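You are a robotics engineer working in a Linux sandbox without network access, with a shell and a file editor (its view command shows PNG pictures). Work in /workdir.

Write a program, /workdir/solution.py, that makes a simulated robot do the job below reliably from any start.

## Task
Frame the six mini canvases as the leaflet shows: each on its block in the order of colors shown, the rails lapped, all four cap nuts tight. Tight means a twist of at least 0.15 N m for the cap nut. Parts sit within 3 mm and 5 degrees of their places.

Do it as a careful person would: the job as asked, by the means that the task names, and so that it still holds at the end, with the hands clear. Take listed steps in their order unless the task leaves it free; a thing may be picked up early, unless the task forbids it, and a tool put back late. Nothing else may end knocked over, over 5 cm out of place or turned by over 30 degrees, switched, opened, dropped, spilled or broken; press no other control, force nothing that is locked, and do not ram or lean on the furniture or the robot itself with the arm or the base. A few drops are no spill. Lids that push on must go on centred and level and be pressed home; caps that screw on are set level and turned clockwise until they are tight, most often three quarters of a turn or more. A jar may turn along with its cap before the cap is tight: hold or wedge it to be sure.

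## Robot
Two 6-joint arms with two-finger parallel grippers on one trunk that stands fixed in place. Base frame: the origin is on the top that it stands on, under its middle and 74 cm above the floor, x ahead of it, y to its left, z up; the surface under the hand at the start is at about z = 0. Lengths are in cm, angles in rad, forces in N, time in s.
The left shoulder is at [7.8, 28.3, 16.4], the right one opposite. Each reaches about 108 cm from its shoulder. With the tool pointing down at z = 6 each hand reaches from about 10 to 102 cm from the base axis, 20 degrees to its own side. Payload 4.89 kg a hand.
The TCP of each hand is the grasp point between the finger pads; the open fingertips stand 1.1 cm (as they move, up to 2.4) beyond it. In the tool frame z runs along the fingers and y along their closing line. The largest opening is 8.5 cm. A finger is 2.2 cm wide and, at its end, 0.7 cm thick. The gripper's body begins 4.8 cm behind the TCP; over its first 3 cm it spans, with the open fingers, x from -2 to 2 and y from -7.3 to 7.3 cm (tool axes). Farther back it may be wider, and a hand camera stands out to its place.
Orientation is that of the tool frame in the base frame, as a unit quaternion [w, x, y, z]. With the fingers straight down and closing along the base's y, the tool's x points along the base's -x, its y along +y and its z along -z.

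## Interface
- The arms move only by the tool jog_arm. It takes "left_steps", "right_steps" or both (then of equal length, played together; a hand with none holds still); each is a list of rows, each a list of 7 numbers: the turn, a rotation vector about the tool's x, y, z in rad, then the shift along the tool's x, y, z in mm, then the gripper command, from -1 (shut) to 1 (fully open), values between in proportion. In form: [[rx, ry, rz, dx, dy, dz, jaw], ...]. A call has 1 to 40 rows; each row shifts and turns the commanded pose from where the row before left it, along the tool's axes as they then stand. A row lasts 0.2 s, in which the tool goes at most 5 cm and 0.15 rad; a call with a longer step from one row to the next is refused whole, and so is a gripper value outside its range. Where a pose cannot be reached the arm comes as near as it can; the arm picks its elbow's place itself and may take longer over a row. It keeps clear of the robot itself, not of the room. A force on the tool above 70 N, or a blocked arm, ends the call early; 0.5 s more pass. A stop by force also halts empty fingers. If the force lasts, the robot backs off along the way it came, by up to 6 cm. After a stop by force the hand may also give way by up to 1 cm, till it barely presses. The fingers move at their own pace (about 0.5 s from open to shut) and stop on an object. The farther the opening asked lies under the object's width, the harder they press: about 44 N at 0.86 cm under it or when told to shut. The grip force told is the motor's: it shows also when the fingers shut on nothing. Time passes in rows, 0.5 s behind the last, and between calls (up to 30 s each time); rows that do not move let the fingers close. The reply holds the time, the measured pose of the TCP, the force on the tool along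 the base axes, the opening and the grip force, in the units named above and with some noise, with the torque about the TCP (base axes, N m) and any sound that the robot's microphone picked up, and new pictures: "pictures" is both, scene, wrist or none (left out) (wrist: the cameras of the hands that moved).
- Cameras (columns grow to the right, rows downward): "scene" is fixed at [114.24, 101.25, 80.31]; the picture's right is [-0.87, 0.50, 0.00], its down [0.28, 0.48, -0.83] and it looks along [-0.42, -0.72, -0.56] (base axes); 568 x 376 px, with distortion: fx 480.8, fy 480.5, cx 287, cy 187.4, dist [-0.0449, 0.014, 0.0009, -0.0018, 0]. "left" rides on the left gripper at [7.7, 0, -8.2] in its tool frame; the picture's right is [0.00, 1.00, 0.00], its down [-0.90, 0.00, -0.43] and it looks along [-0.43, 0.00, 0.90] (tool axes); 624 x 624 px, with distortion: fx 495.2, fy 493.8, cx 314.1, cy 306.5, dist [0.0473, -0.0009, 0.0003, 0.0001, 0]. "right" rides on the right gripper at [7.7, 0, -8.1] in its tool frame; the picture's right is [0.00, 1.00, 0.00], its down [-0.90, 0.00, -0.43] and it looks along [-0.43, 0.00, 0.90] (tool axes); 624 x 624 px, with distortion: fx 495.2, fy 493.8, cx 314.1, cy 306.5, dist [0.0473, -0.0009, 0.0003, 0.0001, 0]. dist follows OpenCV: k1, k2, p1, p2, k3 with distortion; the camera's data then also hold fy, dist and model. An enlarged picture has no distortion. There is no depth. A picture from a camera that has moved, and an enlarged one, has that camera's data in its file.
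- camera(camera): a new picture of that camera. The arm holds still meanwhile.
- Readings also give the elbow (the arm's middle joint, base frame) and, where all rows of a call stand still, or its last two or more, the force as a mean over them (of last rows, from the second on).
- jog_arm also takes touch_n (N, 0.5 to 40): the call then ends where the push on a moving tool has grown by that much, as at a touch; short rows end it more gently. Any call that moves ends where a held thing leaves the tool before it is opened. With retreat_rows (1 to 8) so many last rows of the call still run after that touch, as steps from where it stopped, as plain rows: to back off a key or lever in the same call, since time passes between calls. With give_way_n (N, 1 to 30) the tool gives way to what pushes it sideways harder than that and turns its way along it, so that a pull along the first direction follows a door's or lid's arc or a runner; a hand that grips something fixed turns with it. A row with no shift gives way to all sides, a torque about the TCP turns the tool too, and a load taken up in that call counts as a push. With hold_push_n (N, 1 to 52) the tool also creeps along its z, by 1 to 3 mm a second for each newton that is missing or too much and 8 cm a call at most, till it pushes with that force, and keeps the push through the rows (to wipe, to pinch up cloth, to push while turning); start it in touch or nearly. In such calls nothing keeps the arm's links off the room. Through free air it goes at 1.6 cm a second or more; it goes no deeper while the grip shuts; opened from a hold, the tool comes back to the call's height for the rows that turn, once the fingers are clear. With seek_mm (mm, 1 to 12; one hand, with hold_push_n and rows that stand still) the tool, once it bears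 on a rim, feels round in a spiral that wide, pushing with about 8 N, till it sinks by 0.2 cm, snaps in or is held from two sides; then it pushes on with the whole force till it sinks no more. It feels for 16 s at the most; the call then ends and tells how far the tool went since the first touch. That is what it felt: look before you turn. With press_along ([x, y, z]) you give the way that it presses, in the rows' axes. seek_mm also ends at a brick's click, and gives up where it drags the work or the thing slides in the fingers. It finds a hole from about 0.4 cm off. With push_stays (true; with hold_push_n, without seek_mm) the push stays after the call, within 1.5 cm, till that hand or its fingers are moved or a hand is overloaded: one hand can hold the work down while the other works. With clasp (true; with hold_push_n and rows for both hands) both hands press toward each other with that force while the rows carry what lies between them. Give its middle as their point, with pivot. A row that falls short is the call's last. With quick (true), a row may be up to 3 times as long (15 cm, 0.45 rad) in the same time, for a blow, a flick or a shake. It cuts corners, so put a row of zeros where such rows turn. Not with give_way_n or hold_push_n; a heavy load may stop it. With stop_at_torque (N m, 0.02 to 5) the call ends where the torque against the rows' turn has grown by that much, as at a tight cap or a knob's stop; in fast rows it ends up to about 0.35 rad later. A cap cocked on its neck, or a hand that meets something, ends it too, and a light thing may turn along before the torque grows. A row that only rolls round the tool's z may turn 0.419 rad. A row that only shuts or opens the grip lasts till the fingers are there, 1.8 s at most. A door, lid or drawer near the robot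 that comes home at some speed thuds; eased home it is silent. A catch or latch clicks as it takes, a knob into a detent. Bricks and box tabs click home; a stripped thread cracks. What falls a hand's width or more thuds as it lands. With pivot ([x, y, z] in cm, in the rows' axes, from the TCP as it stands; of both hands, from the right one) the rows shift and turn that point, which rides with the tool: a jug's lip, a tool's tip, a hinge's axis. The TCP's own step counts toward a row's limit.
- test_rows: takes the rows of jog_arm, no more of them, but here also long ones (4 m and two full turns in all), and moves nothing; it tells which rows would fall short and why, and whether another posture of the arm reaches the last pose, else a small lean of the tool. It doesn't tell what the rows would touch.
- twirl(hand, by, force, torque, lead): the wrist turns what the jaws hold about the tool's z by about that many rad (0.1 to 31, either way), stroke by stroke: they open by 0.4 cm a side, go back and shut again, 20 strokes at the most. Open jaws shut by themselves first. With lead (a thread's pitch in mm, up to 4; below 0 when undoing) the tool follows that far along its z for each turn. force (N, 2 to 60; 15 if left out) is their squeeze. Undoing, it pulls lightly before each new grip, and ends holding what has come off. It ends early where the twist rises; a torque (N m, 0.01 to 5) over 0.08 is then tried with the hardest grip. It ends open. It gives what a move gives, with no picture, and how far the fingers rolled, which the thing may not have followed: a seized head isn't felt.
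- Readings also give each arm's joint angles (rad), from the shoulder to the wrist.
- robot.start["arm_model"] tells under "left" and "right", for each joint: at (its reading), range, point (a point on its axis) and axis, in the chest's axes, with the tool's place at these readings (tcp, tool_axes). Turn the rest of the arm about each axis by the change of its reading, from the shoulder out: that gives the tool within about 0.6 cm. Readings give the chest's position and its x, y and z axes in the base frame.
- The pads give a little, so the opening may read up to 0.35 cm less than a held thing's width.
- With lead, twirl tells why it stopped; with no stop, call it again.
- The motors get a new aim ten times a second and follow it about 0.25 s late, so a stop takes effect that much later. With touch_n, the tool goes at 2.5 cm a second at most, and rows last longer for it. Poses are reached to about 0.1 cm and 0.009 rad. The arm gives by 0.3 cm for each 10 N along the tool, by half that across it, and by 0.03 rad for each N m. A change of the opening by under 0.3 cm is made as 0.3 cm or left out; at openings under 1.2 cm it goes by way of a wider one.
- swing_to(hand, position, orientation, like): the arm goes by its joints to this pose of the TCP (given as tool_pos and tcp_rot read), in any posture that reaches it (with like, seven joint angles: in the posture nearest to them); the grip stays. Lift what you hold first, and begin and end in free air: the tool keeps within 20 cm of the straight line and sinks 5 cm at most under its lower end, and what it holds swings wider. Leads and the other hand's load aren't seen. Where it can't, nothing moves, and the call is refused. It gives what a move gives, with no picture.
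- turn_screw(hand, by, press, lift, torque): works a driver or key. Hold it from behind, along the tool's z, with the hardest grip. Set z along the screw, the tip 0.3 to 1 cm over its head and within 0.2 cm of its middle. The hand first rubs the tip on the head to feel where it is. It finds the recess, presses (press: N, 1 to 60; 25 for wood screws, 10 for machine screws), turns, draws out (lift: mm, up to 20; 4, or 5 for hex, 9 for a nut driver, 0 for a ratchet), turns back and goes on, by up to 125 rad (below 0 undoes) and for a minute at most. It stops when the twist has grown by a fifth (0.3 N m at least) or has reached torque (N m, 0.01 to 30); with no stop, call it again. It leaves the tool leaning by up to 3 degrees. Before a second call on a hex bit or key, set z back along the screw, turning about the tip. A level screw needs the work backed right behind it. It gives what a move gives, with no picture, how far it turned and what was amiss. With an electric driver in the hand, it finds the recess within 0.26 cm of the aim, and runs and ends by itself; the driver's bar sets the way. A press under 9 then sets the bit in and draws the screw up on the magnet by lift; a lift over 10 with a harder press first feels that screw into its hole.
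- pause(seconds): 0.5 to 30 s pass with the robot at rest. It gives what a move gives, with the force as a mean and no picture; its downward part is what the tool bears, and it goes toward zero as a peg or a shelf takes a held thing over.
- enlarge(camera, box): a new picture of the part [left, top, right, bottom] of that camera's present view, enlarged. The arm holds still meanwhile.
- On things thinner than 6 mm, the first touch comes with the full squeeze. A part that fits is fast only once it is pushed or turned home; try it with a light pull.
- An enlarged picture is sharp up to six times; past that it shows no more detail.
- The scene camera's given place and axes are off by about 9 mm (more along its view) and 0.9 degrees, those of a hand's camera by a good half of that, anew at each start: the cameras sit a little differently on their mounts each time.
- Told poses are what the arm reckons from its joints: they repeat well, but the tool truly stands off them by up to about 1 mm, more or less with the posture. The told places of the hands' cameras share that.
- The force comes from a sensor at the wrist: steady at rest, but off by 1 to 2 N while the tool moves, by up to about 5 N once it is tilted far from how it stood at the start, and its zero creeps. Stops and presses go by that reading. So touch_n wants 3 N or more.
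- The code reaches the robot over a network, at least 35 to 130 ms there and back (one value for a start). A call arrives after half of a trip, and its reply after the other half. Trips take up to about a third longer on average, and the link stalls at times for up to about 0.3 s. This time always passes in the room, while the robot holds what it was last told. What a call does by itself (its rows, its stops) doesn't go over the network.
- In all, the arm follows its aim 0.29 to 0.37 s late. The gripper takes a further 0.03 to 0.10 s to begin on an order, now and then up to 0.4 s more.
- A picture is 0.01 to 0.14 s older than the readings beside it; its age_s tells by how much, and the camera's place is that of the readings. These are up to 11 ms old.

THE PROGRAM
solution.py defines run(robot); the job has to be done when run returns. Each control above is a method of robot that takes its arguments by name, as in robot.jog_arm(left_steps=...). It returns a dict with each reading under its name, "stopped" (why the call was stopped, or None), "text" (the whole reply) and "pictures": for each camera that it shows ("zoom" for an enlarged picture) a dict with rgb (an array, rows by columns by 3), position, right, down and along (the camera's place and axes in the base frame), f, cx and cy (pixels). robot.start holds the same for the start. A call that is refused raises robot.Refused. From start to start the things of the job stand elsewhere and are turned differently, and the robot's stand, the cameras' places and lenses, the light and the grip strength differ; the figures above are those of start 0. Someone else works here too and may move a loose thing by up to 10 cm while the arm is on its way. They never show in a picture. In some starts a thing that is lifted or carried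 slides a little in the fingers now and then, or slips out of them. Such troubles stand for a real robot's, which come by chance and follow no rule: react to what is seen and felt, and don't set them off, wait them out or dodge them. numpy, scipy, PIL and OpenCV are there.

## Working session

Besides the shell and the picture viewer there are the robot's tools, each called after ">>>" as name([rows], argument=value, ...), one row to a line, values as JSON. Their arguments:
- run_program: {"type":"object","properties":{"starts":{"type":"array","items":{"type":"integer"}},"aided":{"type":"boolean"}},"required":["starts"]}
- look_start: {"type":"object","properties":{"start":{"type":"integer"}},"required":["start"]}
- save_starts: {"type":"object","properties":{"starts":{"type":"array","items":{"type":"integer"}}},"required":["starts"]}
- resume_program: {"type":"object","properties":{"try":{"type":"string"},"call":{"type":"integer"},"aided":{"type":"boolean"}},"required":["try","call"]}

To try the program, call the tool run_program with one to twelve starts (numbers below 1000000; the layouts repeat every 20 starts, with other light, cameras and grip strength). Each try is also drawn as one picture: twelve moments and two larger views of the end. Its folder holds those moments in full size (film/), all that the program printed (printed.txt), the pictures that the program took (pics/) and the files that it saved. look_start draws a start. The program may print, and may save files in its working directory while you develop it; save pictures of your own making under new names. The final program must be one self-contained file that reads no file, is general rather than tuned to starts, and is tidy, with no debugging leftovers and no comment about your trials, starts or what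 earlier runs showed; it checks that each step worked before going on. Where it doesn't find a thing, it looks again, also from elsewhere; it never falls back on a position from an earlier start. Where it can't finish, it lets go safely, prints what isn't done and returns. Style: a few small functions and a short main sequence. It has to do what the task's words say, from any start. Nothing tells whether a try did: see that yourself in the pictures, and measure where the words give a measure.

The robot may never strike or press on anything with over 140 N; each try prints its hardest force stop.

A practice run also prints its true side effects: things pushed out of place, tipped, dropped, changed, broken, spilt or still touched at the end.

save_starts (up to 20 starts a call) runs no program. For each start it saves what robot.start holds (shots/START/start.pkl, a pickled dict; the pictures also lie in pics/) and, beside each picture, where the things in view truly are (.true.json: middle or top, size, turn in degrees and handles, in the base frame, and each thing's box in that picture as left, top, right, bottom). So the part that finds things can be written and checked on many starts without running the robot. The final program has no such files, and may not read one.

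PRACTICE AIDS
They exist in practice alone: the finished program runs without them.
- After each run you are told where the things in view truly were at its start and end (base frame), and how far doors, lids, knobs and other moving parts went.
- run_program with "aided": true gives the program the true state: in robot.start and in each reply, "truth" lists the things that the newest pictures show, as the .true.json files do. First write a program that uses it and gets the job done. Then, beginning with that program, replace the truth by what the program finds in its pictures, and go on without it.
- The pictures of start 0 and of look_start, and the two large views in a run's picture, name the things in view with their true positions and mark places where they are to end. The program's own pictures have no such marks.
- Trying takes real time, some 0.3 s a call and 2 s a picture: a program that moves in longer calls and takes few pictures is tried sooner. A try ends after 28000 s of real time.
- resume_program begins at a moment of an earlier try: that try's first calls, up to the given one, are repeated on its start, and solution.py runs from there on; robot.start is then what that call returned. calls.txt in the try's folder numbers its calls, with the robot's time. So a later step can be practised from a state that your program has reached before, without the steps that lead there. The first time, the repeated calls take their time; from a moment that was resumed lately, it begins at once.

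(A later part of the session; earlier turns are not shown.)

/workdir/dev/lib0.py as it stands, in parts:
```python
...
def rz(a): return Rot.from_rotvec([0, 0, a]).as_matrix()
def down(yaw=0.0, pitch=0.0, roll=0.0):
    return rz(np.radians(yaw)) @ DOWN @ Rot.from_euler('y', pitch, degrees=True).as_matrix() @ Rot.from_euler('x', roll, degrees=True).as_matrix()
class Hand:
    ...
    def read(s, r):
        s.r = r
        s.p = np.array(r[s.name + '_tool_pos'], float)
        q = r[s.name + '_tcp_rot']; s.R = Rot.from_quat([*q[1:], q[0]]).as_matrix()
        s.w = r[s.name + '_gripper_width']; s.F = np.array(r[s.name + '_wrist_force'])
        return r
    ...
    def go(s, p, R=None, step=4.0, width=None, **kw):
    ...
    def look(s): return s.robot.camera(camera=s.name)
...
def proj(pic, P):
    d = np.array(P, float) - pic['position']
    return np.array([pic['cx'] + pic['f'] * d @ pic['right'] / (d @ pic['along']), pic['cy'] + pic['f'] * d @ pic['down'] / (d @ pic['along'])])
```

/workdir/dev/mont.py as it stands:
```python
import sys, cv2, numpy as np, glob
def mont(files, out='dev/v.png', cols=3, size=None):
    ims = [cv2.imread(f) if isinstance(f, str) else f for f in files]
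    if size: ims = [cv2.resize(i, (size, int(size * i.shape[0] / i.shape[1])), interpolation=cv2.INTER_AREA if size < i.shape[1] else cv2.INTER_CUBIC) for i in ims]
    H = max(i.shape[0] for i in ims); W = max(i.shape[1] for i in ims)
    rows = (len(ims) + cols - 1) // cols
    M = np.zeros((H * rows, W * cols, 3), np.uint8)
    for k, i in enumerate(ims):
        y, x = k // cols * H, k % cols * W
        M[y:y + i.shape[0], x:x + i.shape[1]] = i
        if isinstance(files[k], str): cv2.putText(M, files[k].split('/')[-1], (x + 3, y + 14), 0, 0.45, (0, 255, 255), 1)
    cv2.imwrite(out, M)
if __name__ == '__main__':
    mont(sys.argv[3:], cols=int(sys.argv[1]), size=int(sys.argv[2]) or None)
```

View /workdir/dev/v.png

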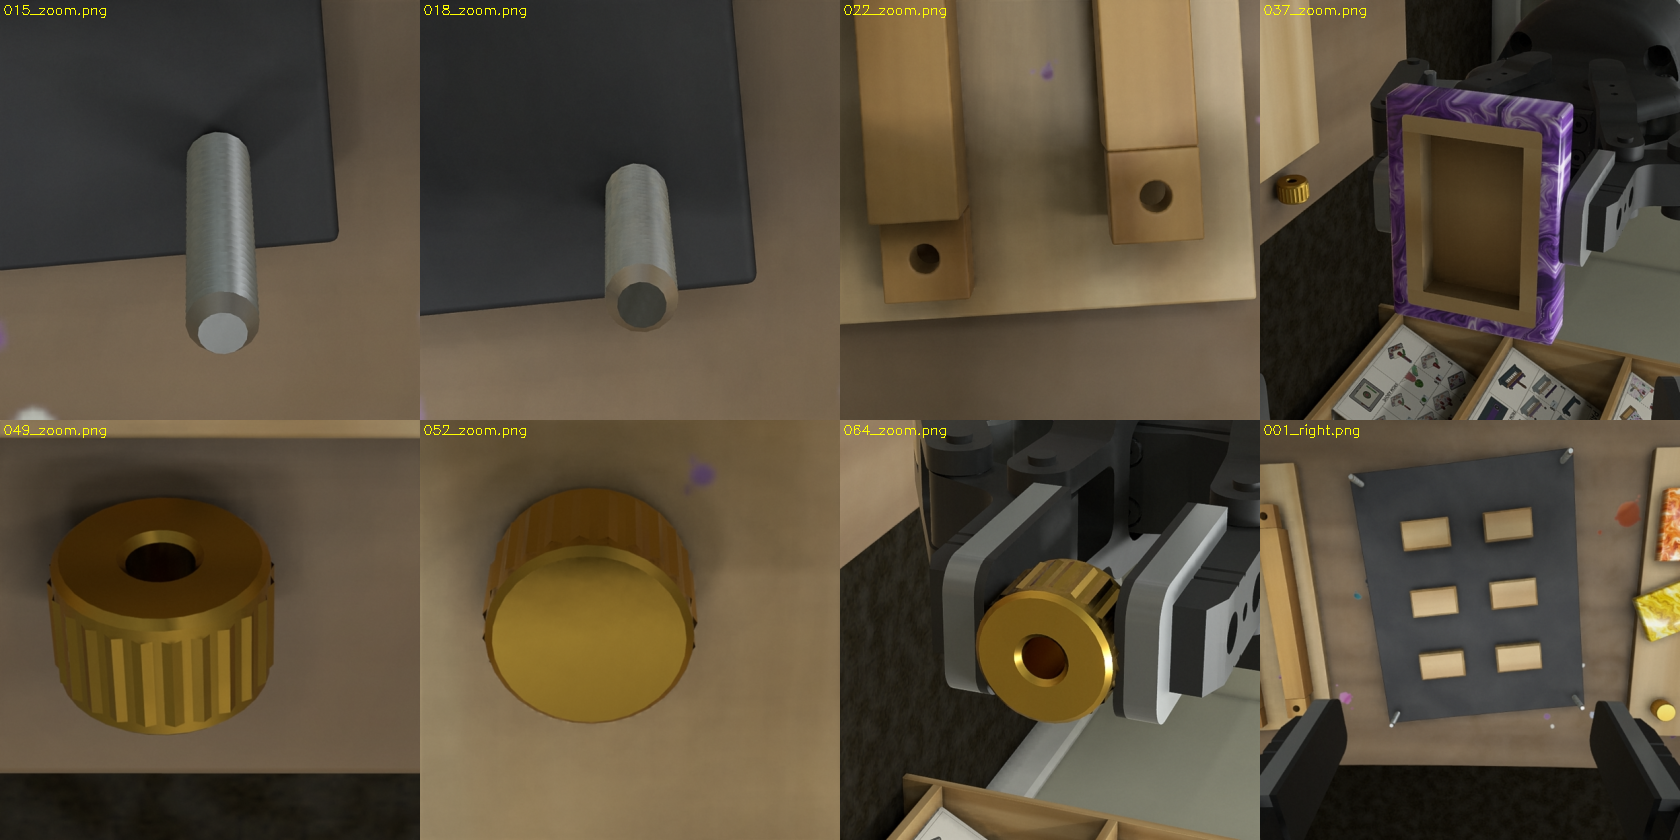

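```bash
cd /workdir; cat > dev/vis0.py <<'EOF'
import numpy as np, cv2, json, glob
from scipy.spatial.transform import Rotation as Rot
from scipy.optimize import least_squares
np.set_printoptions(precision=3, suppress=True, linewidth=160)
def load(f):
    d = json.load(open(f.replace('.png', '.json')))
    d = {k: (np.array(v, float) if isinstance(v, list) else v) for k, v in d.items()}
    d['rgb'] = cv2.imread(f)[..., ::-1].copy()
    return d
def rv(v): return Rot.from_rotvec(v).as_matrix()
class View:
    def __init__(s, pic, mount=np.zeros(6)):
        s.rgb = pic['rgb']; s.img = cv2.GaussianBlur(pic['rgb'].astype(np.float32), (0, 0), 0.7)
        s.R0 = Rot.from_matrix(np.column_stack([pic['right'], pic['down'], pic['along']])).as_matrix(); s.p0 = np.array(pic['position'])
        s.f = np.array([pic['f'], pic.get('fy', pic['f'])]); s.c = np.array([pic['cx'], pic['cy']]); s.k = np.array(pic.get('dist', np.zeros(5)), float)
        s.set(mount)
    def set(s, m):
        s.R = s.R0 @ rv(m[:3]); s.p = s.p0 + s.R0 @ m[3:6]
    def project(s, P):
        q = (np.asarray(P) - s.p) @ s.R
        x, y = q[..., 0] / q[..., 2], q[..., 1] / q[..., 2]
        r2 = x * x + y * y; k = s.k
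        g = 1 + r2 * (k[0] + r2 * (k[1] + r2 * k[4]))
        return np.stack([x * g + 2 * k[2] * x * y + k[3] * (r2 + 2 * x * x), y * g + k[2] * (r2 + 2 * y * y) + 2 * k[3] * x * y], -1) * s.f + s.c
    def rays(s, uv):
        K = np.array([[s.f[0], 0, s.c[0]], [0, s.f[1], s.c[1]], [0, 0, 1]])
        n = cv2.undistortPoints(np.asarray(uv, float).reshape(-1, 1, 2), K, s.k).reshape(-1, 2)
        return np.c_[n, np.ones(len(n))] @ s.R.T
    def hit(s, uv, z):
        d = s.rays(uv); return s.p + d * ((z - s.p[2]) / d[:, 2])[:, None]
def rect(a, b, z, x=0, y=0): return np.array([[x - a / 2, y - b / 2, z], [x + a / 2, y - b / 2, z], [x + a / 2, y + b / 2, z], [x - a / 2, y + b / 2, z]])
def ring(r, z, x=0, y=0, n=24):
    t = np.arange(n) * 2 * np.pi / n
    return np.c_[x + r * np.cos(t), y + r * np.sin(t), np.full(n, z)]
def place(V, x, y, yaw, z=0): return V @ rv([0, 0, yaw]).T + [x, y, z]
def outline(v, V, gap=5):
    uv = v.project(V); h = cv2.convexHull(uv.astype(np.float32), returnPoints=False)[:, 0]
    I, J, T, N = [], [], [], []
    for i, j in zip(h, np.roll(h, -1)):
        d = uv[j] - uv[i]; L = np.linalg.norm(d); n = max(1, int(L / gap))
        for t in (np.arange(n) + .5) / n:
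            I.append(i); J.append(j); T.append(t); N.append(np.array([d[1], -d[0]]) / L)
    return np.array(I), np.array(J), np.array(T)[:, None], np.array(N)
def search(v, uv, n, r):
    s = np.arange(-r - 1, r + 1.01, 0.5)
    t = n[:, ::-1] * [1, -1]
    prof = 0
    for k in (-1.5, 0, 1.5):
        g = (uv[:, None] + n[:, None] * s[None, :, None] + t[:, None] * k).astype(np.float32)
        prof = prof + cv2.remap(v.img, g[..., 0], g[..., 1], cv2.INTER_LINEAR, borderMode=cv2.BORDER_REPLICATE) / 3
    G = np.linalg.norm(prof[:, 2:] - prof[:, :-2], axis=2)
    k = np.argmax(G[:, 1:-1] * np.exp(-0.5 * (s[2:-2] / r) ** 2), 1) + 1
    i = np.arange(len(uv)); a, b, c = G[i, k - 1], G[i, k], G[i, k + 1]
    off = s[1:-1][k] + 0.5 * np.clip(0.5 * (a - c) / (a - 2 * b + c - 1e-6), -1, 1)
    ok = (b > 5) & (uv > 4).all(1) & (uv < np.array(v.img.shape[1::-1]) - 5).all(1)
    return uv + n * off[:, None], ok
def draw(v, solids, scale=1, img=None, col=(0, 255, 0)):
    im = cv2.resize(v.rgb[..., ::-1], None, fx=scale, fy=scale, interpolation=cv2.INTER_CUBIC) if img is None else img
    for V in solids:
        uv = (v.project(V) + .5) * scale - .5; h = cv2.convexHull(uv.astype(np.float32))
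        cv2.polylines(im, [np.round(h * 16).astype(np.int32)], True, col, 1, cv2.LINE_AA, 4)
    return im
EOF
cat > dev/meas.py <<'EOF'
import sys; sys.path.insert(0,'dev')
from vis0 import *
from mont import mont
fs = [f'runs/004_start0/pics/{n}.png' for n in '001_right 002_right 003_right 006_right 008_right 009_right 010_right 012_right 014_right 017_right'.split()]
views = [View(load(f)) for f in fs]
names = 'x y yaw rx ry rz tx ty tz a b ch h1 h2 px py zb sx sy zs sr L W'.split()
th = np.array([56.8, 1.0, np.radians(6), 0,0,0,0,0,0, 2.9, 4.9, .25, 1.7, 2.0, 6.8, 8.4, 1.0, 12.6, 10.2, 4.3, .3, 27.4, 22.6])
def solids(t):
    p = dict(zip(names, t)); S = []
    for i in (-1, 0, 1):
        for j in (-.5, .5):
            x, y = i * p['px'], j * p['py']
            S.append(np.vstack([rect(p['a'], p['b'], p['zb'], x, y), rect(p['a'], p['b'], p['h1'], x, y), rect(p['a'] - 2 * p['ch'], p['b'] - 2 * p['ch'], p['h2'], x, y)]))
    for i in (-1, 1):
        for j in (-1, 1):
            x, y = i * p['sx'], j * p['sy']
            S.append(np.vstack([ring(p['sr'], p['zb'], x, y, 12), ring(p['sr'], p['zs'] - .2, x, y, 12), ring(.2, p['zs'], x, y, 12)]))
    S.append(rect(p['L'], p['W'], p['zb']))
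    for i in (-1, 0, 1):
        for j in (-.5, .5):
            S.append(rect(p['a'] - 2 * p['ch'], p['b'] - 2 * p['ch'], p['h2'], i * p['px'], j * p['py']))
    return [place(V, *t[:3]) for V in S]
for it, r in enumerate([20, 14, 10, 6, 4, 3, 2, 2, 1.5,1.5]):
    free = np.arange(9) if it < 1 else np.array([i for i in range(len(th)) if (it > 4 or names[i] in 'x y yaw rx ry rz tx ty tz a b px py sx sy'.split()) and names[i]!='zs'])
    M = []
    S = solids(th)
    for v in views:
        v.set(th[3:9])
        for k, V in enumerate(S):
            if (it < 2 and 6<=k<10) or (it < 6 and k > 10): continue
            if np.abs(v.project(V)-312).max() > 900: continue
            I, J, T, N = outline(v, V, 6 if k != 10 else 15)
            uv = v.project(V[I] * (1 - T) + V[J] * T); m, ok = search(v, uv, N, r)
            ok &= ~((uv[:, 1] > 405) & (np.abs(uv[:, 0] - 312) > 165))
            M.append((v, k, I[ok], J[ok], T[ok], N[ok], m[ok]))
    def res(x):
        t = th.copy(); t[free] = x; S = solids(t)
        for v in views: v.set(t[3:9])
        return np.concatenate([((v.project(S[k][I] * (1 - T) + S[k][J] * T) - m) * N).sum(1) for v, k, I, J, T, N, m in M])
    o = least_squares(res, th[free], loss='cauchy', f_scale=r / 4, max_nfev=8); th[free] = o.x
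    print(r, len(o.fun), np.median(np.abs(o.fun)))
print(dict(zip(names, np.round(th, 3).tolist())), np.degrees(th[2]))
e = res(th[free]); k0 = 0; per = {}
for m in M:
    per.setdefault(views.index(m[0]), []).append(e[k0:k0 + len(m[2])]); k0 += len(m[2])
print([round(float(np.median(np.abs(np.concatenate(x)))), 2) for x in per.values()])
np.save('dev/mount0R.npy', th[3:9])
mont([draw(views[i], solids(th), 1) for i in (4,7,8)], cols=3)
EOF
time python3 dev/meas.py
```

```text
20 2856 4.212369365308521
14 2903 1.7340020871375468
10 3400 1.6512206742615172
6 3370 1.3662803338260936
4 3268 1.1391152742359132
3 3117 0.8601983489657106
2 2883 0.45936930585505303
2 3094 0.565491302858147
1.5 3036 0.4693449336759156
1.5 3037 0.4676379470101554
{'x': 56.872, 'y': 0.999, 'yaw': 0.119, 'rx': -0.004, 'ry': -0.012, 'rz': -0.013, 'tx': 0.358, 'ty': -0.27, 'tz': -0.074, 'a': 2.673, 'b': 4.843, 'ch': 22.242, 'h1': 2.728, 'h2': -58.071, 'px': 7.088, 'py': 8.334, 'zb': 1.492, 'sx': 12.683, 'sy': 10.243, 'zs': 4.3, 'sr': 0.282, 'L': 27.497, 'W': 22.678} 6.812139034220638
[0.51, 0.45, 0.21, 0.6, 0.53, 0.65, 0.57, 0.25, 0.61, 1.44]
real	0m6.393s
user	0m10.446s
sys	0m0.164s
```

```bash
cd /workdir; sed -i 's/^th = np.array.*/th = np.array([56.87, 1.0, 0.119, -0.004,-0.012,-0.013,.358,-.27,-.07, 2.8, 4.8, .2, 1.7, 2.0, 7.0, 8.4, 1.0, 12.6, 10.2, 4.3, .3, 27.4, 22.6]); th0=th.copy()/; s/enumerate(\[20, 14, 10, 6, 4, 3, 2, 2, 1.5,1.5\])/enumerate([8, 8, 6, 6, 4, 4, 4, 3, 3, 2, 2, 1.5,1.5])/; s/for v, k, I, J, T, N, m in M\])/for v, k, I, J, T, N, m in M]+[(t-th0)[9:]*3])/' dev/meas.py; sed -i "s/ and names\[i\]!='zs'/ and names[i] not in ('L','W')/" dev/meas.py; python3 dev/meas.py
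```

```text
8 2775 1.6077821738332507
8 2898 1.3379063273815195
6 3393 1.3420147847468036
6 3400 1.3600496054370474
4 3319 1.1998056756162623
4 3326 0.6438008078641728
4 5695 0.4053709589700859
3 5694 0.32113844092899757
3 5718 0.32405859223986744
2 5708 0.2977098159298758
2 5737 0.3046653628492671
1.5 5710 0.298314741523389
1.5 5718 0.29741730099932384
{'x': 56.871, 'y': 1.008, 'yaw': 0.112, 'rx': -0.004, 'ry': -0.009, 'rz': -0.005, 'tx': 0.214, 'ty': -0.283, 'tz': 0.112, 'a': 2.825, 'b': 4.818, 'ch': -0.025, 'h1': 2.625, 'h2': 2.57, 'px': 7.004, 'py': 8.398, 'zb': 1.408, 'sx': 12.614, 'sy': 10.211, 'zs': 4.294, 'sr': 0.271, 'L': 27.4, 'W': 22.6} 6.433965069285966
[0.35, 0.32, 0.24, 0.21, 0.25, 0.47, 0.48, 0.2, 0.18, 0.14]
```

View /workdir/dev/v.png

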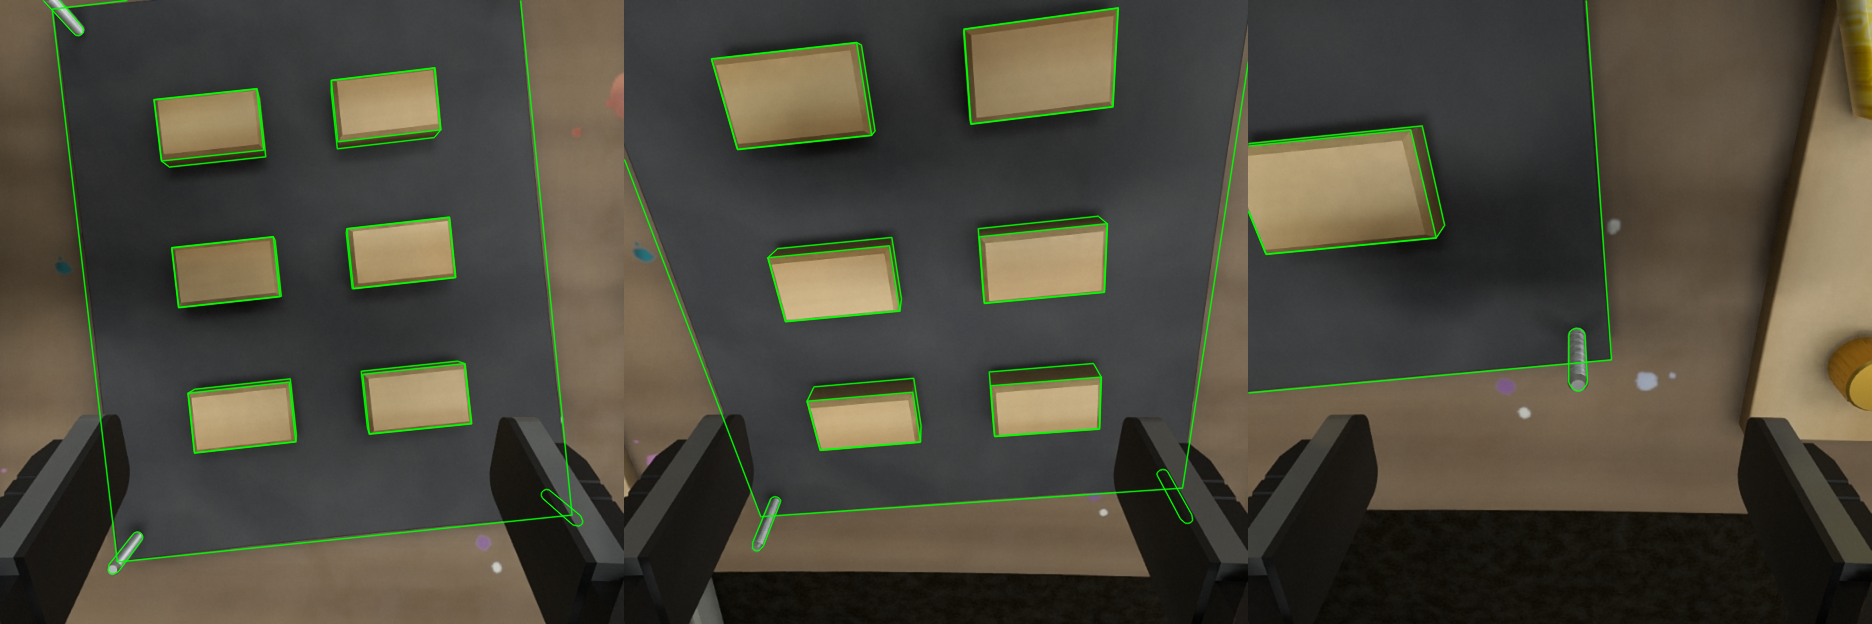

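```bash
cd /workdir; sed -i 's/^th = np.array.*/th = np.array([56.871, 1.008, 0.112, -0.004,-0.009,-0.005,.214,-.283,.112, 2.82, 4.82, .22, 2.55, 2.8, 7.0, 8.4, 1.4, 12.6, 10.2, 4.3, .3, 27.4, 22.6]); th0=th.copy()/; s/enumerate(\[8, 8.*\])/enumerate([2,2,2,2,2,2,1.5,1.5,1.5,1,1,1])/' dev/meas.py
sed -i "s/S.append(rect(p\['L'\], p\['W'\], p\['zb'\]))/S.append(np.vstack([rect(p['L'], p['W'], p['zb']),rect(p['L'], p['W'], 0)]))/" dev/meas.py
cat >> dev/meas.py <<'EOF'
Z = [View(load(f'runs/004_start0/pics/{n}_zoom.png'), th[3:9]) for n in ('015', '018')]
mont([draw(views[7], solids(th), 3)[100:724,150:774]] + [draw(z, solids(th)[6:11]) for z in Z], cols=3)
EOF
python3 dev/meas.py
```

```text
2 2970 0.38935702024538665
2 2971 0.3228059263346303
2 3439 0.3448247203441265
2 3439 0.347818421173169
2 3439 0.34792088141141
2 3439 0.32149265293876905
1.5 5343 0.4289726561353582
1.5 5417 0.29209229434142986
1.5 5462 0.3138863811523474
1 5456 0.2905969385459173
1 5454 0.285079391715818
1 5456 0.287851564683224
{'x': 56.873, 'y': 1.007, 'yaw': 0.112, 'rx': -0.003, 'ry': -0.009, 'rz': -0.005, 'tx': 0.218, 'ty': -0.263, 'tz': 0.096, 'a': 2.862, 'b': 4.858, 'ch': 0.193, 'h1': 2.594, 'h2': 2.872, 'px': 7.006, 'py': 8.405, 'zb': 1.434, 'sx': 12.617, 'sy': 10.213, 'zs': 4.297, 'sr': 0.278, 'L': 27.4, 'W': 22.6} 6.425291028131098
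[0.4, 0.27, 0.23, 0.18, 0.24, 0.43, 0.58, 0.19, 0.22, 0.3]
```

View /workdir/dev/v.png

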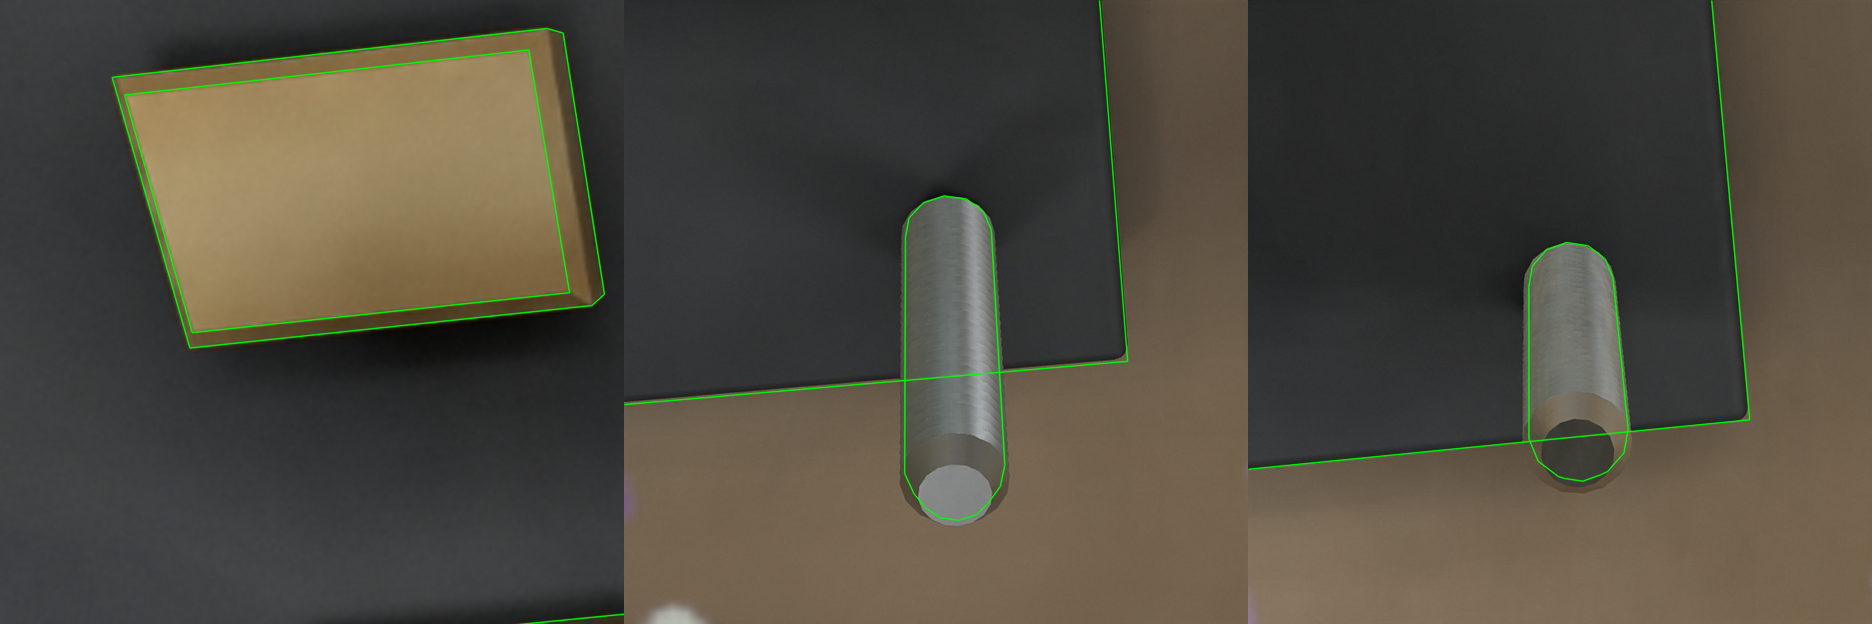

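```bash
cd /workdir; cat > dev/t3.py <<'EOF'
def ext(w): return 1.1 + np.sqrt(5.75**2 - (w/2 - .55)**2) - 4.4
def run(robot):
    L, R = Hand(robot, 'left'), Hand(robot, 'right')
    B = np.array([56.86, 1.0, 0]); by = 6.42
    def bp(x, y, z): return B + rz(np.radians(by)) @ np.array([x, y, z])
    R.go([55, -25, 22], down(0))
    L.go([49.5, 31, 10], down(0), width=6.2)
    L.go([49.5, 31, 1.25 + ext(5)])
    L.go(L.cp, width=4.2)
    L.go([49.5, 31, 9])
    L.go(bp(0, 4.2, 9), down(by + 90), pictures='wrist')
    L.go(bp(0, 4.2, 5.8), down(by + 90))
    L.go(bp(0, 4.2, 3), down(by + 90), touch_n=4, pictures='wrist')
    L.go(L.cp, width=5.6)
    L.go(bp(0, 4.2, 10), pictures='wrist')
    L.go([60, 35, 20], down(0))
    for (x, y), (tx, ty, tyaw) in [((58.4, -25.0), (0, -10.2, 0)), ((59.2, -36.6), (0, 10.2, 0)), ((59.0, -19.2), (12.6, 0, -90)), ((59.8, -30.7), (-12.6, 0, -90))]:
        R.go([x, y, 10], down(4), width=3.4)
        R.go([x, y, 1.5 + ext(2.2)])
        R.go(R.cp, width=0)
        R.go([x, y, 9], pictures='wrist')
        R.go(bp(tx, ty, 9), down(by + tyaw))
        R.go(bp(tx, ty, 7.6), pictures='wrist')
        R.go(bp(tx, ty, 4), touch_n=6, pictures='wrist'); print(R.r['right_ft_torque'])
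        R.go(R.cp, width=3.0)
        R.go(bp(tx, ty, 10))
    R.go([55, -25, 22], down(0))
    L.go([65.8, 28.3, 8], down(0, 0), width=3.5)
    L.go([65.8, 28.3, 1.2 + ext(2)], down(0, 0))
    L.go(L.cp, width=-1)
    L.go([65.8, 28.3, 9])
    L.go(bp(12.6, 10.2, 9), pictures='wrist')
    L.go(bp(12.6, 10.2, 7.4), pictures='wrist')
    L.go(bp(12.6, 10.2, 5.5), touch_n=4, pictures='wrist')
    for k in range(2):
        r = robot.twirl(hand='left', by=25, force=20, torque=0.25, lead=1.0)
        print(r['text']); print(r.keys())
        L.read(r)
        L.look()
EOF
cat dev/lib0.py dev/t3.py > solution.py
```

```text
(no output)
```

>>> run_program(starts=[0])

```text
start 0: the program ran to its end; ended at 113 s after 59 calls; force stops 0; side effects: none; picture: runs/005_start0/film.png
truly, at the start (base frame, cm): frame backboard middle [56.8, 1.0, 2.2], turned -174.0 degrees; long rail middle [59.2, -36.6, 1.9], turned -176.0 degrees; short rail middle [59.8, -30.7, 1.9], turned -176.0 degrees; long rail middle [58.4, -25.0, 1.9], turned -176.0 degrees; short rail middle [59.0, -19.2, 1.9], turned -176.0 degrees; purple mini canvas middle [49.5, 31.0, 1.5], turned 90.0 degrees; pink mini canvas middle [58.4, 41.4, 1.5], turned 8.0 degrees; orange mini canvas middle [49.5, 22.5, 1.5], turned 90.0 degrees; yellow mini canvas middle [57.9, 22.3, 1.5], turned -157.0 degrees; teal mini canvas middle [49.5, 39.5, 1.5], turned 90.0 degrees; blue mini canvas middle [57.6, 31.5, 1.5], turned 3.0 degrees; cap nut middle [69.5, 22.3, 1.6], turned 90.0 degrees; cap nut middle [65.8, 28.3, 1.6], turned 125.0 degrees; cap nut middle [71.0, 30.1, 1.6], turned 101.0 degrees; cap nut middle [74.9, 38.8, 1.0], turned 91.0 degrees; parts board middle [58.6,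 -27.9, 0.5], turned 94.0 degrees
truly, at the end (base frame, cm): 
18, -0.18, -0.15]
left_ft_torque: [0.05, 0.03, 0.01]
left_gripper_width: 0.0
left_gripper_force: 35.8
left_joint angles: [0.243, 0.597, 0.0, 1.499, 2.086, 1.569, 0.421]
left_elbow: [29.0, 35.58, 51.61]
right_tool_pos: [54.96, -25.03, 22.1]
right_tcp_rot: [-0.002, 0.003, 1.0, -0.002]
right_wrist_force: [0.4, 0.0, -0.3]
right_mean force: [0.19, 0.04, -0.35]
right_ft_torque: [0.02, 0.06, 0.0]
right_gripper_width: 3.0
right_gripper_force: 0.1
right_joint angles: [0.073, 0.07, 0.0, 1.824, 1.89, 1.574, 0.079]
right_elbow: [8.91, -41.1, 58.79]
chest position: [-0.01, -0.01, 16.41]
chest axes: [[1.0, 0.0, 0.0], [0.0, 1.0, 0.0], [0.0, 0.0, 1.0]]
fingers rolled: 2.967
strokes: 2
stopped: the grip shut on nothing
dict_keys(['stopped', 'text', 'time', 'left_tool_pos', 'left_tcp_rot', 'left_wrist_force', 'left_mean force', 'left_ft_torque', 'left_gripper_width', 'left_gripper_force', 'left_joint angles', 'left_elbow', 'right_tool_pos', 'right_tcp_rot', 'right_wrist_force', 'right_mean force', 'right_ft_torque', 'right_gripper_width', 'right_gripper_force', 'right_joint angles', 'right_elbow', 'chest position', 'chest axes', 'fingers rolled', 'strokes', 'pictures'])
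time: 112.8
left_tool_pos: [68.36, 12.65, 7.66]
left_tcp_rot: [-0.004, -0.088, 0.996, 0.001]
left_wrist_force: [0.1, -0.3, 0.1]
left_mean force: [0.18, -0.22, -0.15]
left_ft_torque: [0.04, -0.01, 0.01]
left_gripper_width: 0.0
left_gripper_force: 35.3
left_joint angles: [0.243, 0.597, 0.0, 1.499, 2.086, 1.569, 0.421]
left_elbow: [29.0, 35.58, 51.61]
right_tool_pos: [54.96, -25.03, 22.1]
right_tcp_rot: [-0.002, 0.003, 1.0, -0.002]
right_wrist_force: [0.2, 0.0, -0.2]
right_mean force: [0.15, 0.01, -0.41]
right_ft_torque: [0.02, 0.04, 0.0]
right_gripper_width: 3.0
right_gripper_force: 0.1
right_joint angles: [0.073, 0.07, 0.0, 1.824, 1.89, 1.574, 0.079]
right_elbow: [8.91, -41.1, 58.79]
chest position: [-0.01, -0.01, 16.41]
chest axes: [[1.0, 0.0, 0.0], [0.0, 1.0, 0.0], [0.0, 0.0, 1.0]]
fingers rolled: 0.0
strokes: 0
stopped: the jaws are shut, and hold nothing
dict_keys(['stopped', 'text', 'time', 'left_tool_pos', 'left_tcp_rot', 'left_wrist_force', 'left_mean force', 'left_ft_torque', 'left_gripper_width', 'left_gripper_force', 'left_joint angles', 'left_elbow', 'right_tool_pos', 'right_tcp_rot', 'right_wrist_force', 'right_mean force', 'right_ft_torque', 'right_gripper_width', 'right_gripper_force', 'right_joint angles', 'right_elbow', 'chest position', 'chest axes', 'fingers rolled', 'strokes', 'pictures'])
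```

```bash
cd /workdir; grep -E "^(left|right) go|^\[" runs/005_start0/printed.txt | grep -B1 -A1 -E "stopped" | cut -c1-150;  grep -E "^left go" runs/005_start0/printed.txt | tail -4 | cut -c1-150; ls runs/005_start0/pics/*.png | xargs -n1 basename | tr '\n' ' '; python3 dev/mont.py 5 340 $(ls runs/005_start0/pics/*.png | tail -n +4)
```

```text
left go [56.39   5.174  5.8  ] -> [56.33  5.14  5.79] drot [-0.001  0.001 -0.001] w 5.0 F [ 0.5 -0.5 -0.5] t 11.5 
left go [56.39   5.174  3.   ] -> [56.34  5.15  4.44] drot [-0.001  0.001 -0.001] w 5.0 F [ 0.3 -0.3  0.7] t 13.1 stopped in row 1 (left hand): the fo
left go [56.34  5.15  4.44] -> [56.33  5.15  4.44] drot [0. 0. 0.] w 5.6 F [ 0.5 -0.3  0.1] t 14.9 
--
right go [ 58.4 -25.    9. ] -> [ 58.29 -24.95   8.95] drot [-0.002 -0.    -0.   ] w 2.2 F [ 0.2 -0.1 -1.2] t 24.7 
right go [58.001 -9.136  9.   ] -> [57.93 -9.05  9.  ] drot [ 0.    -0.002 -0.   ] w 0.0 F [ 0.   0.  -0.1] t 26.4 stopped in row 4 (right hand): the 
right go [58.001 -9.136  7.6  ] -> [58.   -9.11  7.62] drot [0. 0. 0.] w 0.0 F [ 0.1  0.1 -0.2] t 27.4 
--
right go [55.719 11.136  7.6  ] -> [55.73 11.16  7.58] drot [0.002 0.002 0.004] w 2.2 F [-0.3  0.  -1. ] t 43.7 
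right go [55.719 11.136  4.   ] -> [55.77 11.19  4.44] drot [0.    0.    0.004] w 2.2 F [-1.  -0.6  0.9] t 46.1 stopped in row 1 (right hand): the for
[0.06, -0.25, -0.03]
--
right go [69.381  2.409  7.6  ] -> [69.44  2.46  7.6 ] drot [-0.     0.003 -0.004] w 2.2 F [-0.4  0.  -1. ] t 58.3 
right go [69.381  2.409  4.   ] -> [69.44  2.45  6.35] drot [-0.     0.003 -0.004] w 2.2 F [-0.7 -0.1  1. ] t 59.9 stopped in row 1 (right hand): the 
[-0.02, -0.12, 0.0]
--
right go [44.339 -0.409  7.6  ] -> [44.27 -0.33  7.55] drot [ 0.001 -0.001 -0.001] w 2.2 F [ 0.3 -0.4 -0.1] t 72.6 
right go [44.339 -0.409  4.   ] -> [44.3  -0.3   6.38] drot [ 0.     0.    -0.001] w 2.2 F [-0.2 -0.1  1.6] t 74.2 stopped in row 1 (right hand): the 
[0.04, 0.0, 0.01]
--
left go [68.24  12.545  7.4  ] -> [68.37 12.65  7.94] drot [-0.002  0.    -0.004] w 2.08 F [-0.3  0.5 12.8] t 87.9 
left go [68.24  12.545  5.5  ] -> [68.38 12.65  7.94] drot [-0.002 -0.002 -0.004] w 2.08 F [0.8 0.2 0.7] t 89.0 stopped in row 1 (left hand): the forc
left go [65.8 28.3  9. ] -> [65.82 28.29  8.99] drot [-0.002  0.004 -0.004] w 2.08 F [ 0.5 -0.2 -1. ] t 84.5 
left go [68.24  12.545  9.   ] -> [68.35 12.63  8.93] drot [-0.002  0.004 -0.004] w 2.08 F [ 0.4  0.1 -0.4] t 86.9 
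left go [68.24  12.545  7.4  ] -> [68.37 12.65  7.94] drot [-0.002  0.    -0.004] w 2.08 F [-0.3  0.5 12.8] t 87.9 
left go [68.24  12.545  5.5  ] -> [68.38 12.65  7.94] drot [-0.002 -0.002 -0.004] w 2.08 F [0.8 0.2 0.7] t 89.0 stopped in row 1 (left hand): the forc
000_left.png 000_right.png 000_scene.png 007_left.png 010_left.png 012_left.png 018_right.png 021_right.png 022_right.png 030_right.png 033_right.png 034_right.png 042_right.png 044_right.png 046_right.png 053_right.png 056_right.png 057_right.png 067_left.png 068_left.png 069_left.png 072_left.png 074_left.png 
```

View /workdir/dev/v.png

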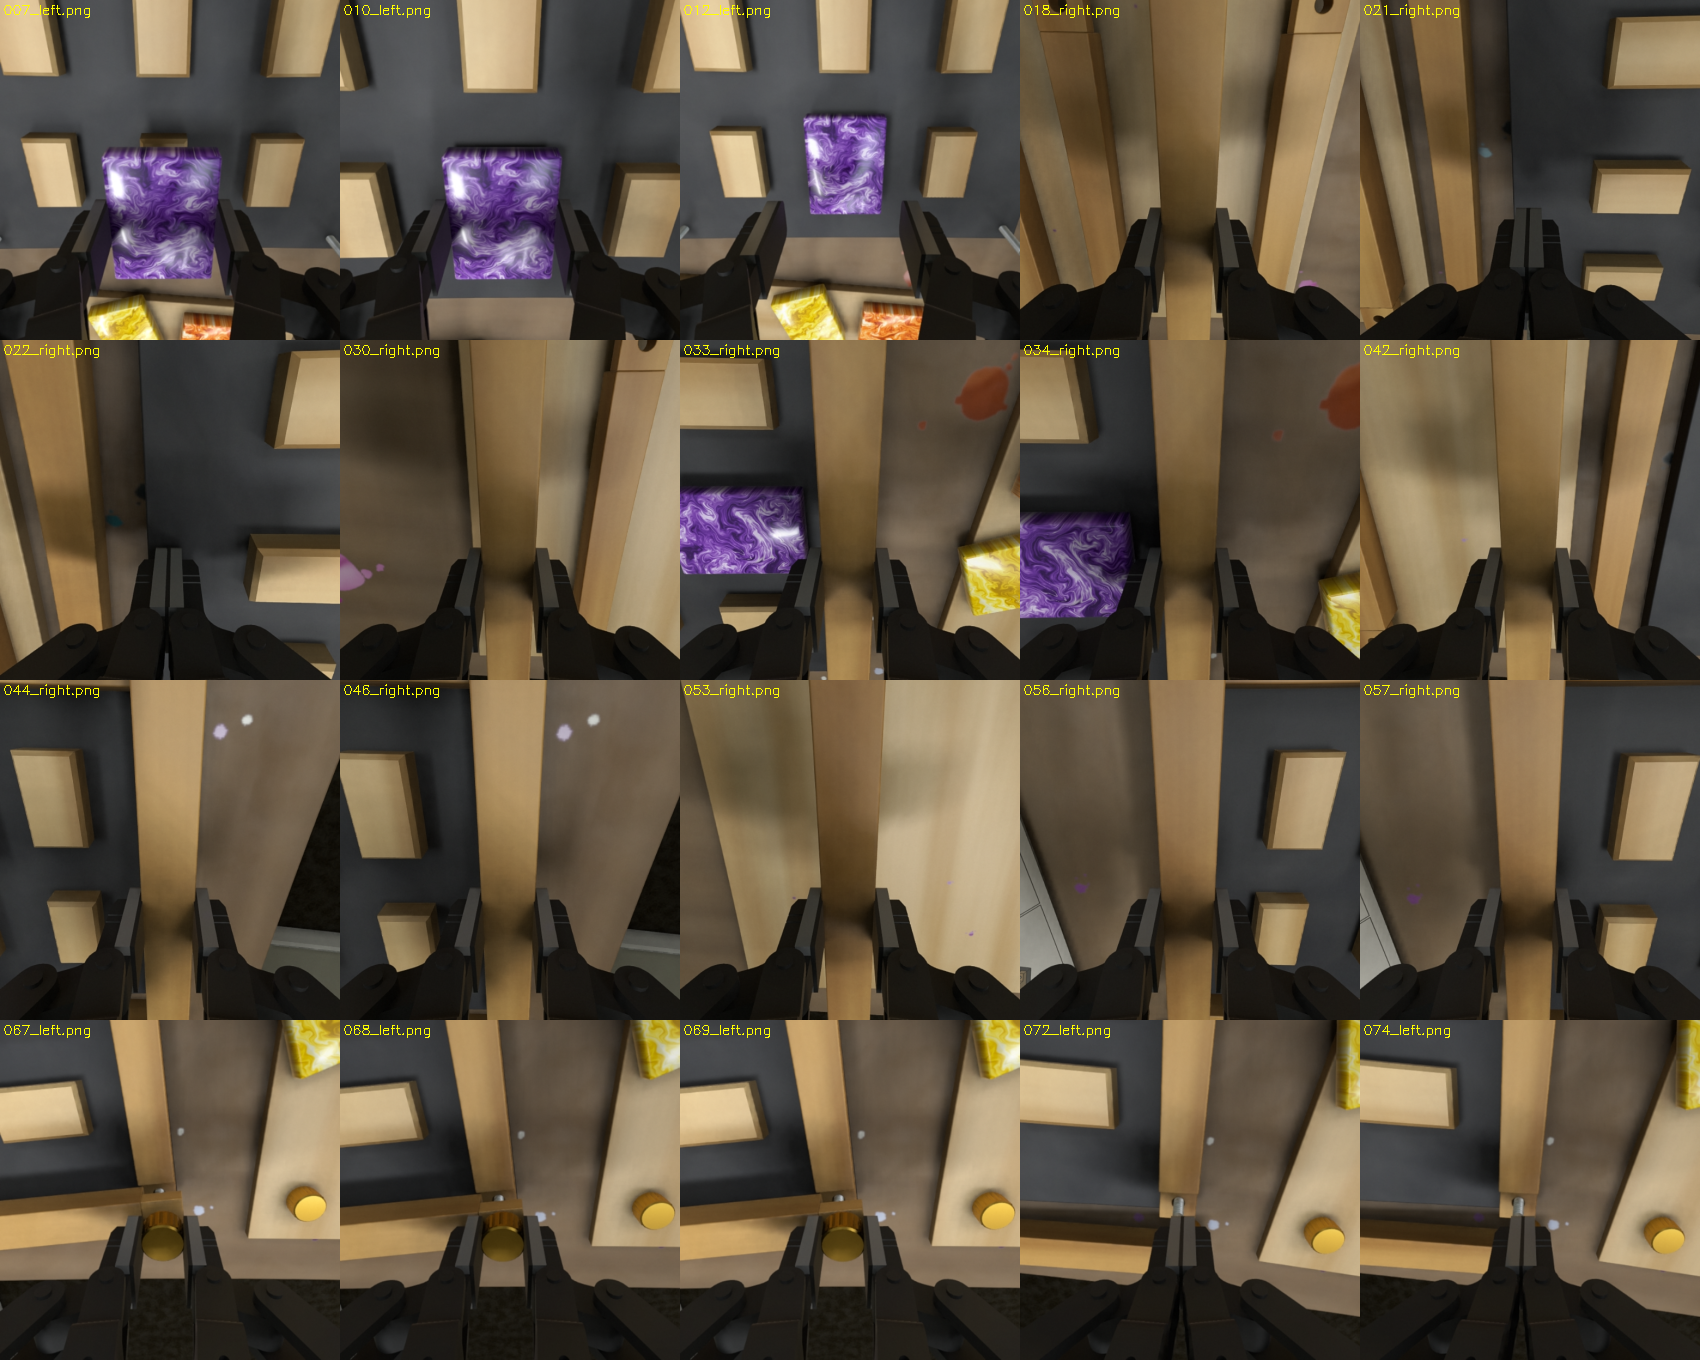

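```bash
cd /workdir; cat > dev/t4.py <<'EOF'
import builtins, json
LOG = open('log.txt', 'w')
def print(*a): builtins.print(*a, file=LOG, flush=True)
def aim(h, pt, dist, R, **kw):
    cam = np.array([7.7, 0, -8.2]); al = np.array([-0.431, 0, 0.902])
    return h.go(np.array(pt) - R @ (cam + al * dist), R, **kw)
def run(robot):
    L, R = Hand(robot, 'left'), Hand(robot, 'right')
    T = robot.start['truth']
    B = np.array([t for t in T if 'backboard' in t['name']][0]['centre'])
    out = {'truth': T, 'pics': []}
    def snap(h, tag):
        r = h.r
        out['pics'].append((h.name, tag, h.p.copy(), h.R.copy(), h.w, r['pictures'][h.name], r['truth']))
    L.go([55, 42, 32], down(0)); R.go([55, -42, 32], down(0))
    for h, s, Z in ((R, -1, np.array([55, -28, 1.])), (L, 1, np.array([58, 32, 1.]))):
        for k, d in enumerate([(0, 0), (-7, 7 * s), (7, -7 * s)]):
            aim(h, Z + [d[0], d[1], 0], 42, down(0, 25), pictures='wrist'); snap(h, f'zone{k}')
        aim(h, [55, 1, 1], 44, down(0, 25), pictures='wrist'); snap(h, 'board')
        for k, (yaw, pitch, roll, d) in enumerate([(-75, 15, 0, 28), (0, 0, 20, 24), (0, 20, -20, 24), (75, 15, 0, 28)]):
            Rm = down(yaw, pitch, roll)
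            aim(h, B + Rm @ np.array([-0.1 * d, 0, 0]), d, Rm, pictures='wrist'); snap(h, f'cal{k}')
        h.go([55, 42 * s, 32], down(0))
    out['scene'] = robot.camera(camera='scene')['pictures']['scene']
    pic = out['scene']
    u = proj(pic, [27, 2, 13]); d = np.linalg.norm(pic['position'] - [27, 2, 13]); w = 36 * pic['f'] / d
    out['leaf'] = robot.enlarge(camera='scene', box=[int(max(0, u[0] - w)), int(max(0, u[1] - w * .66)), int(min(567, u[0] + w)), int(u[1] + w * .66)])['pictures']['zoom']
    pickle.dump(out, open('data.pkl', 'wb'))
EOF
cat dev/lib0.py dev/t4.py > solution.py
```

```text
(no output)
```

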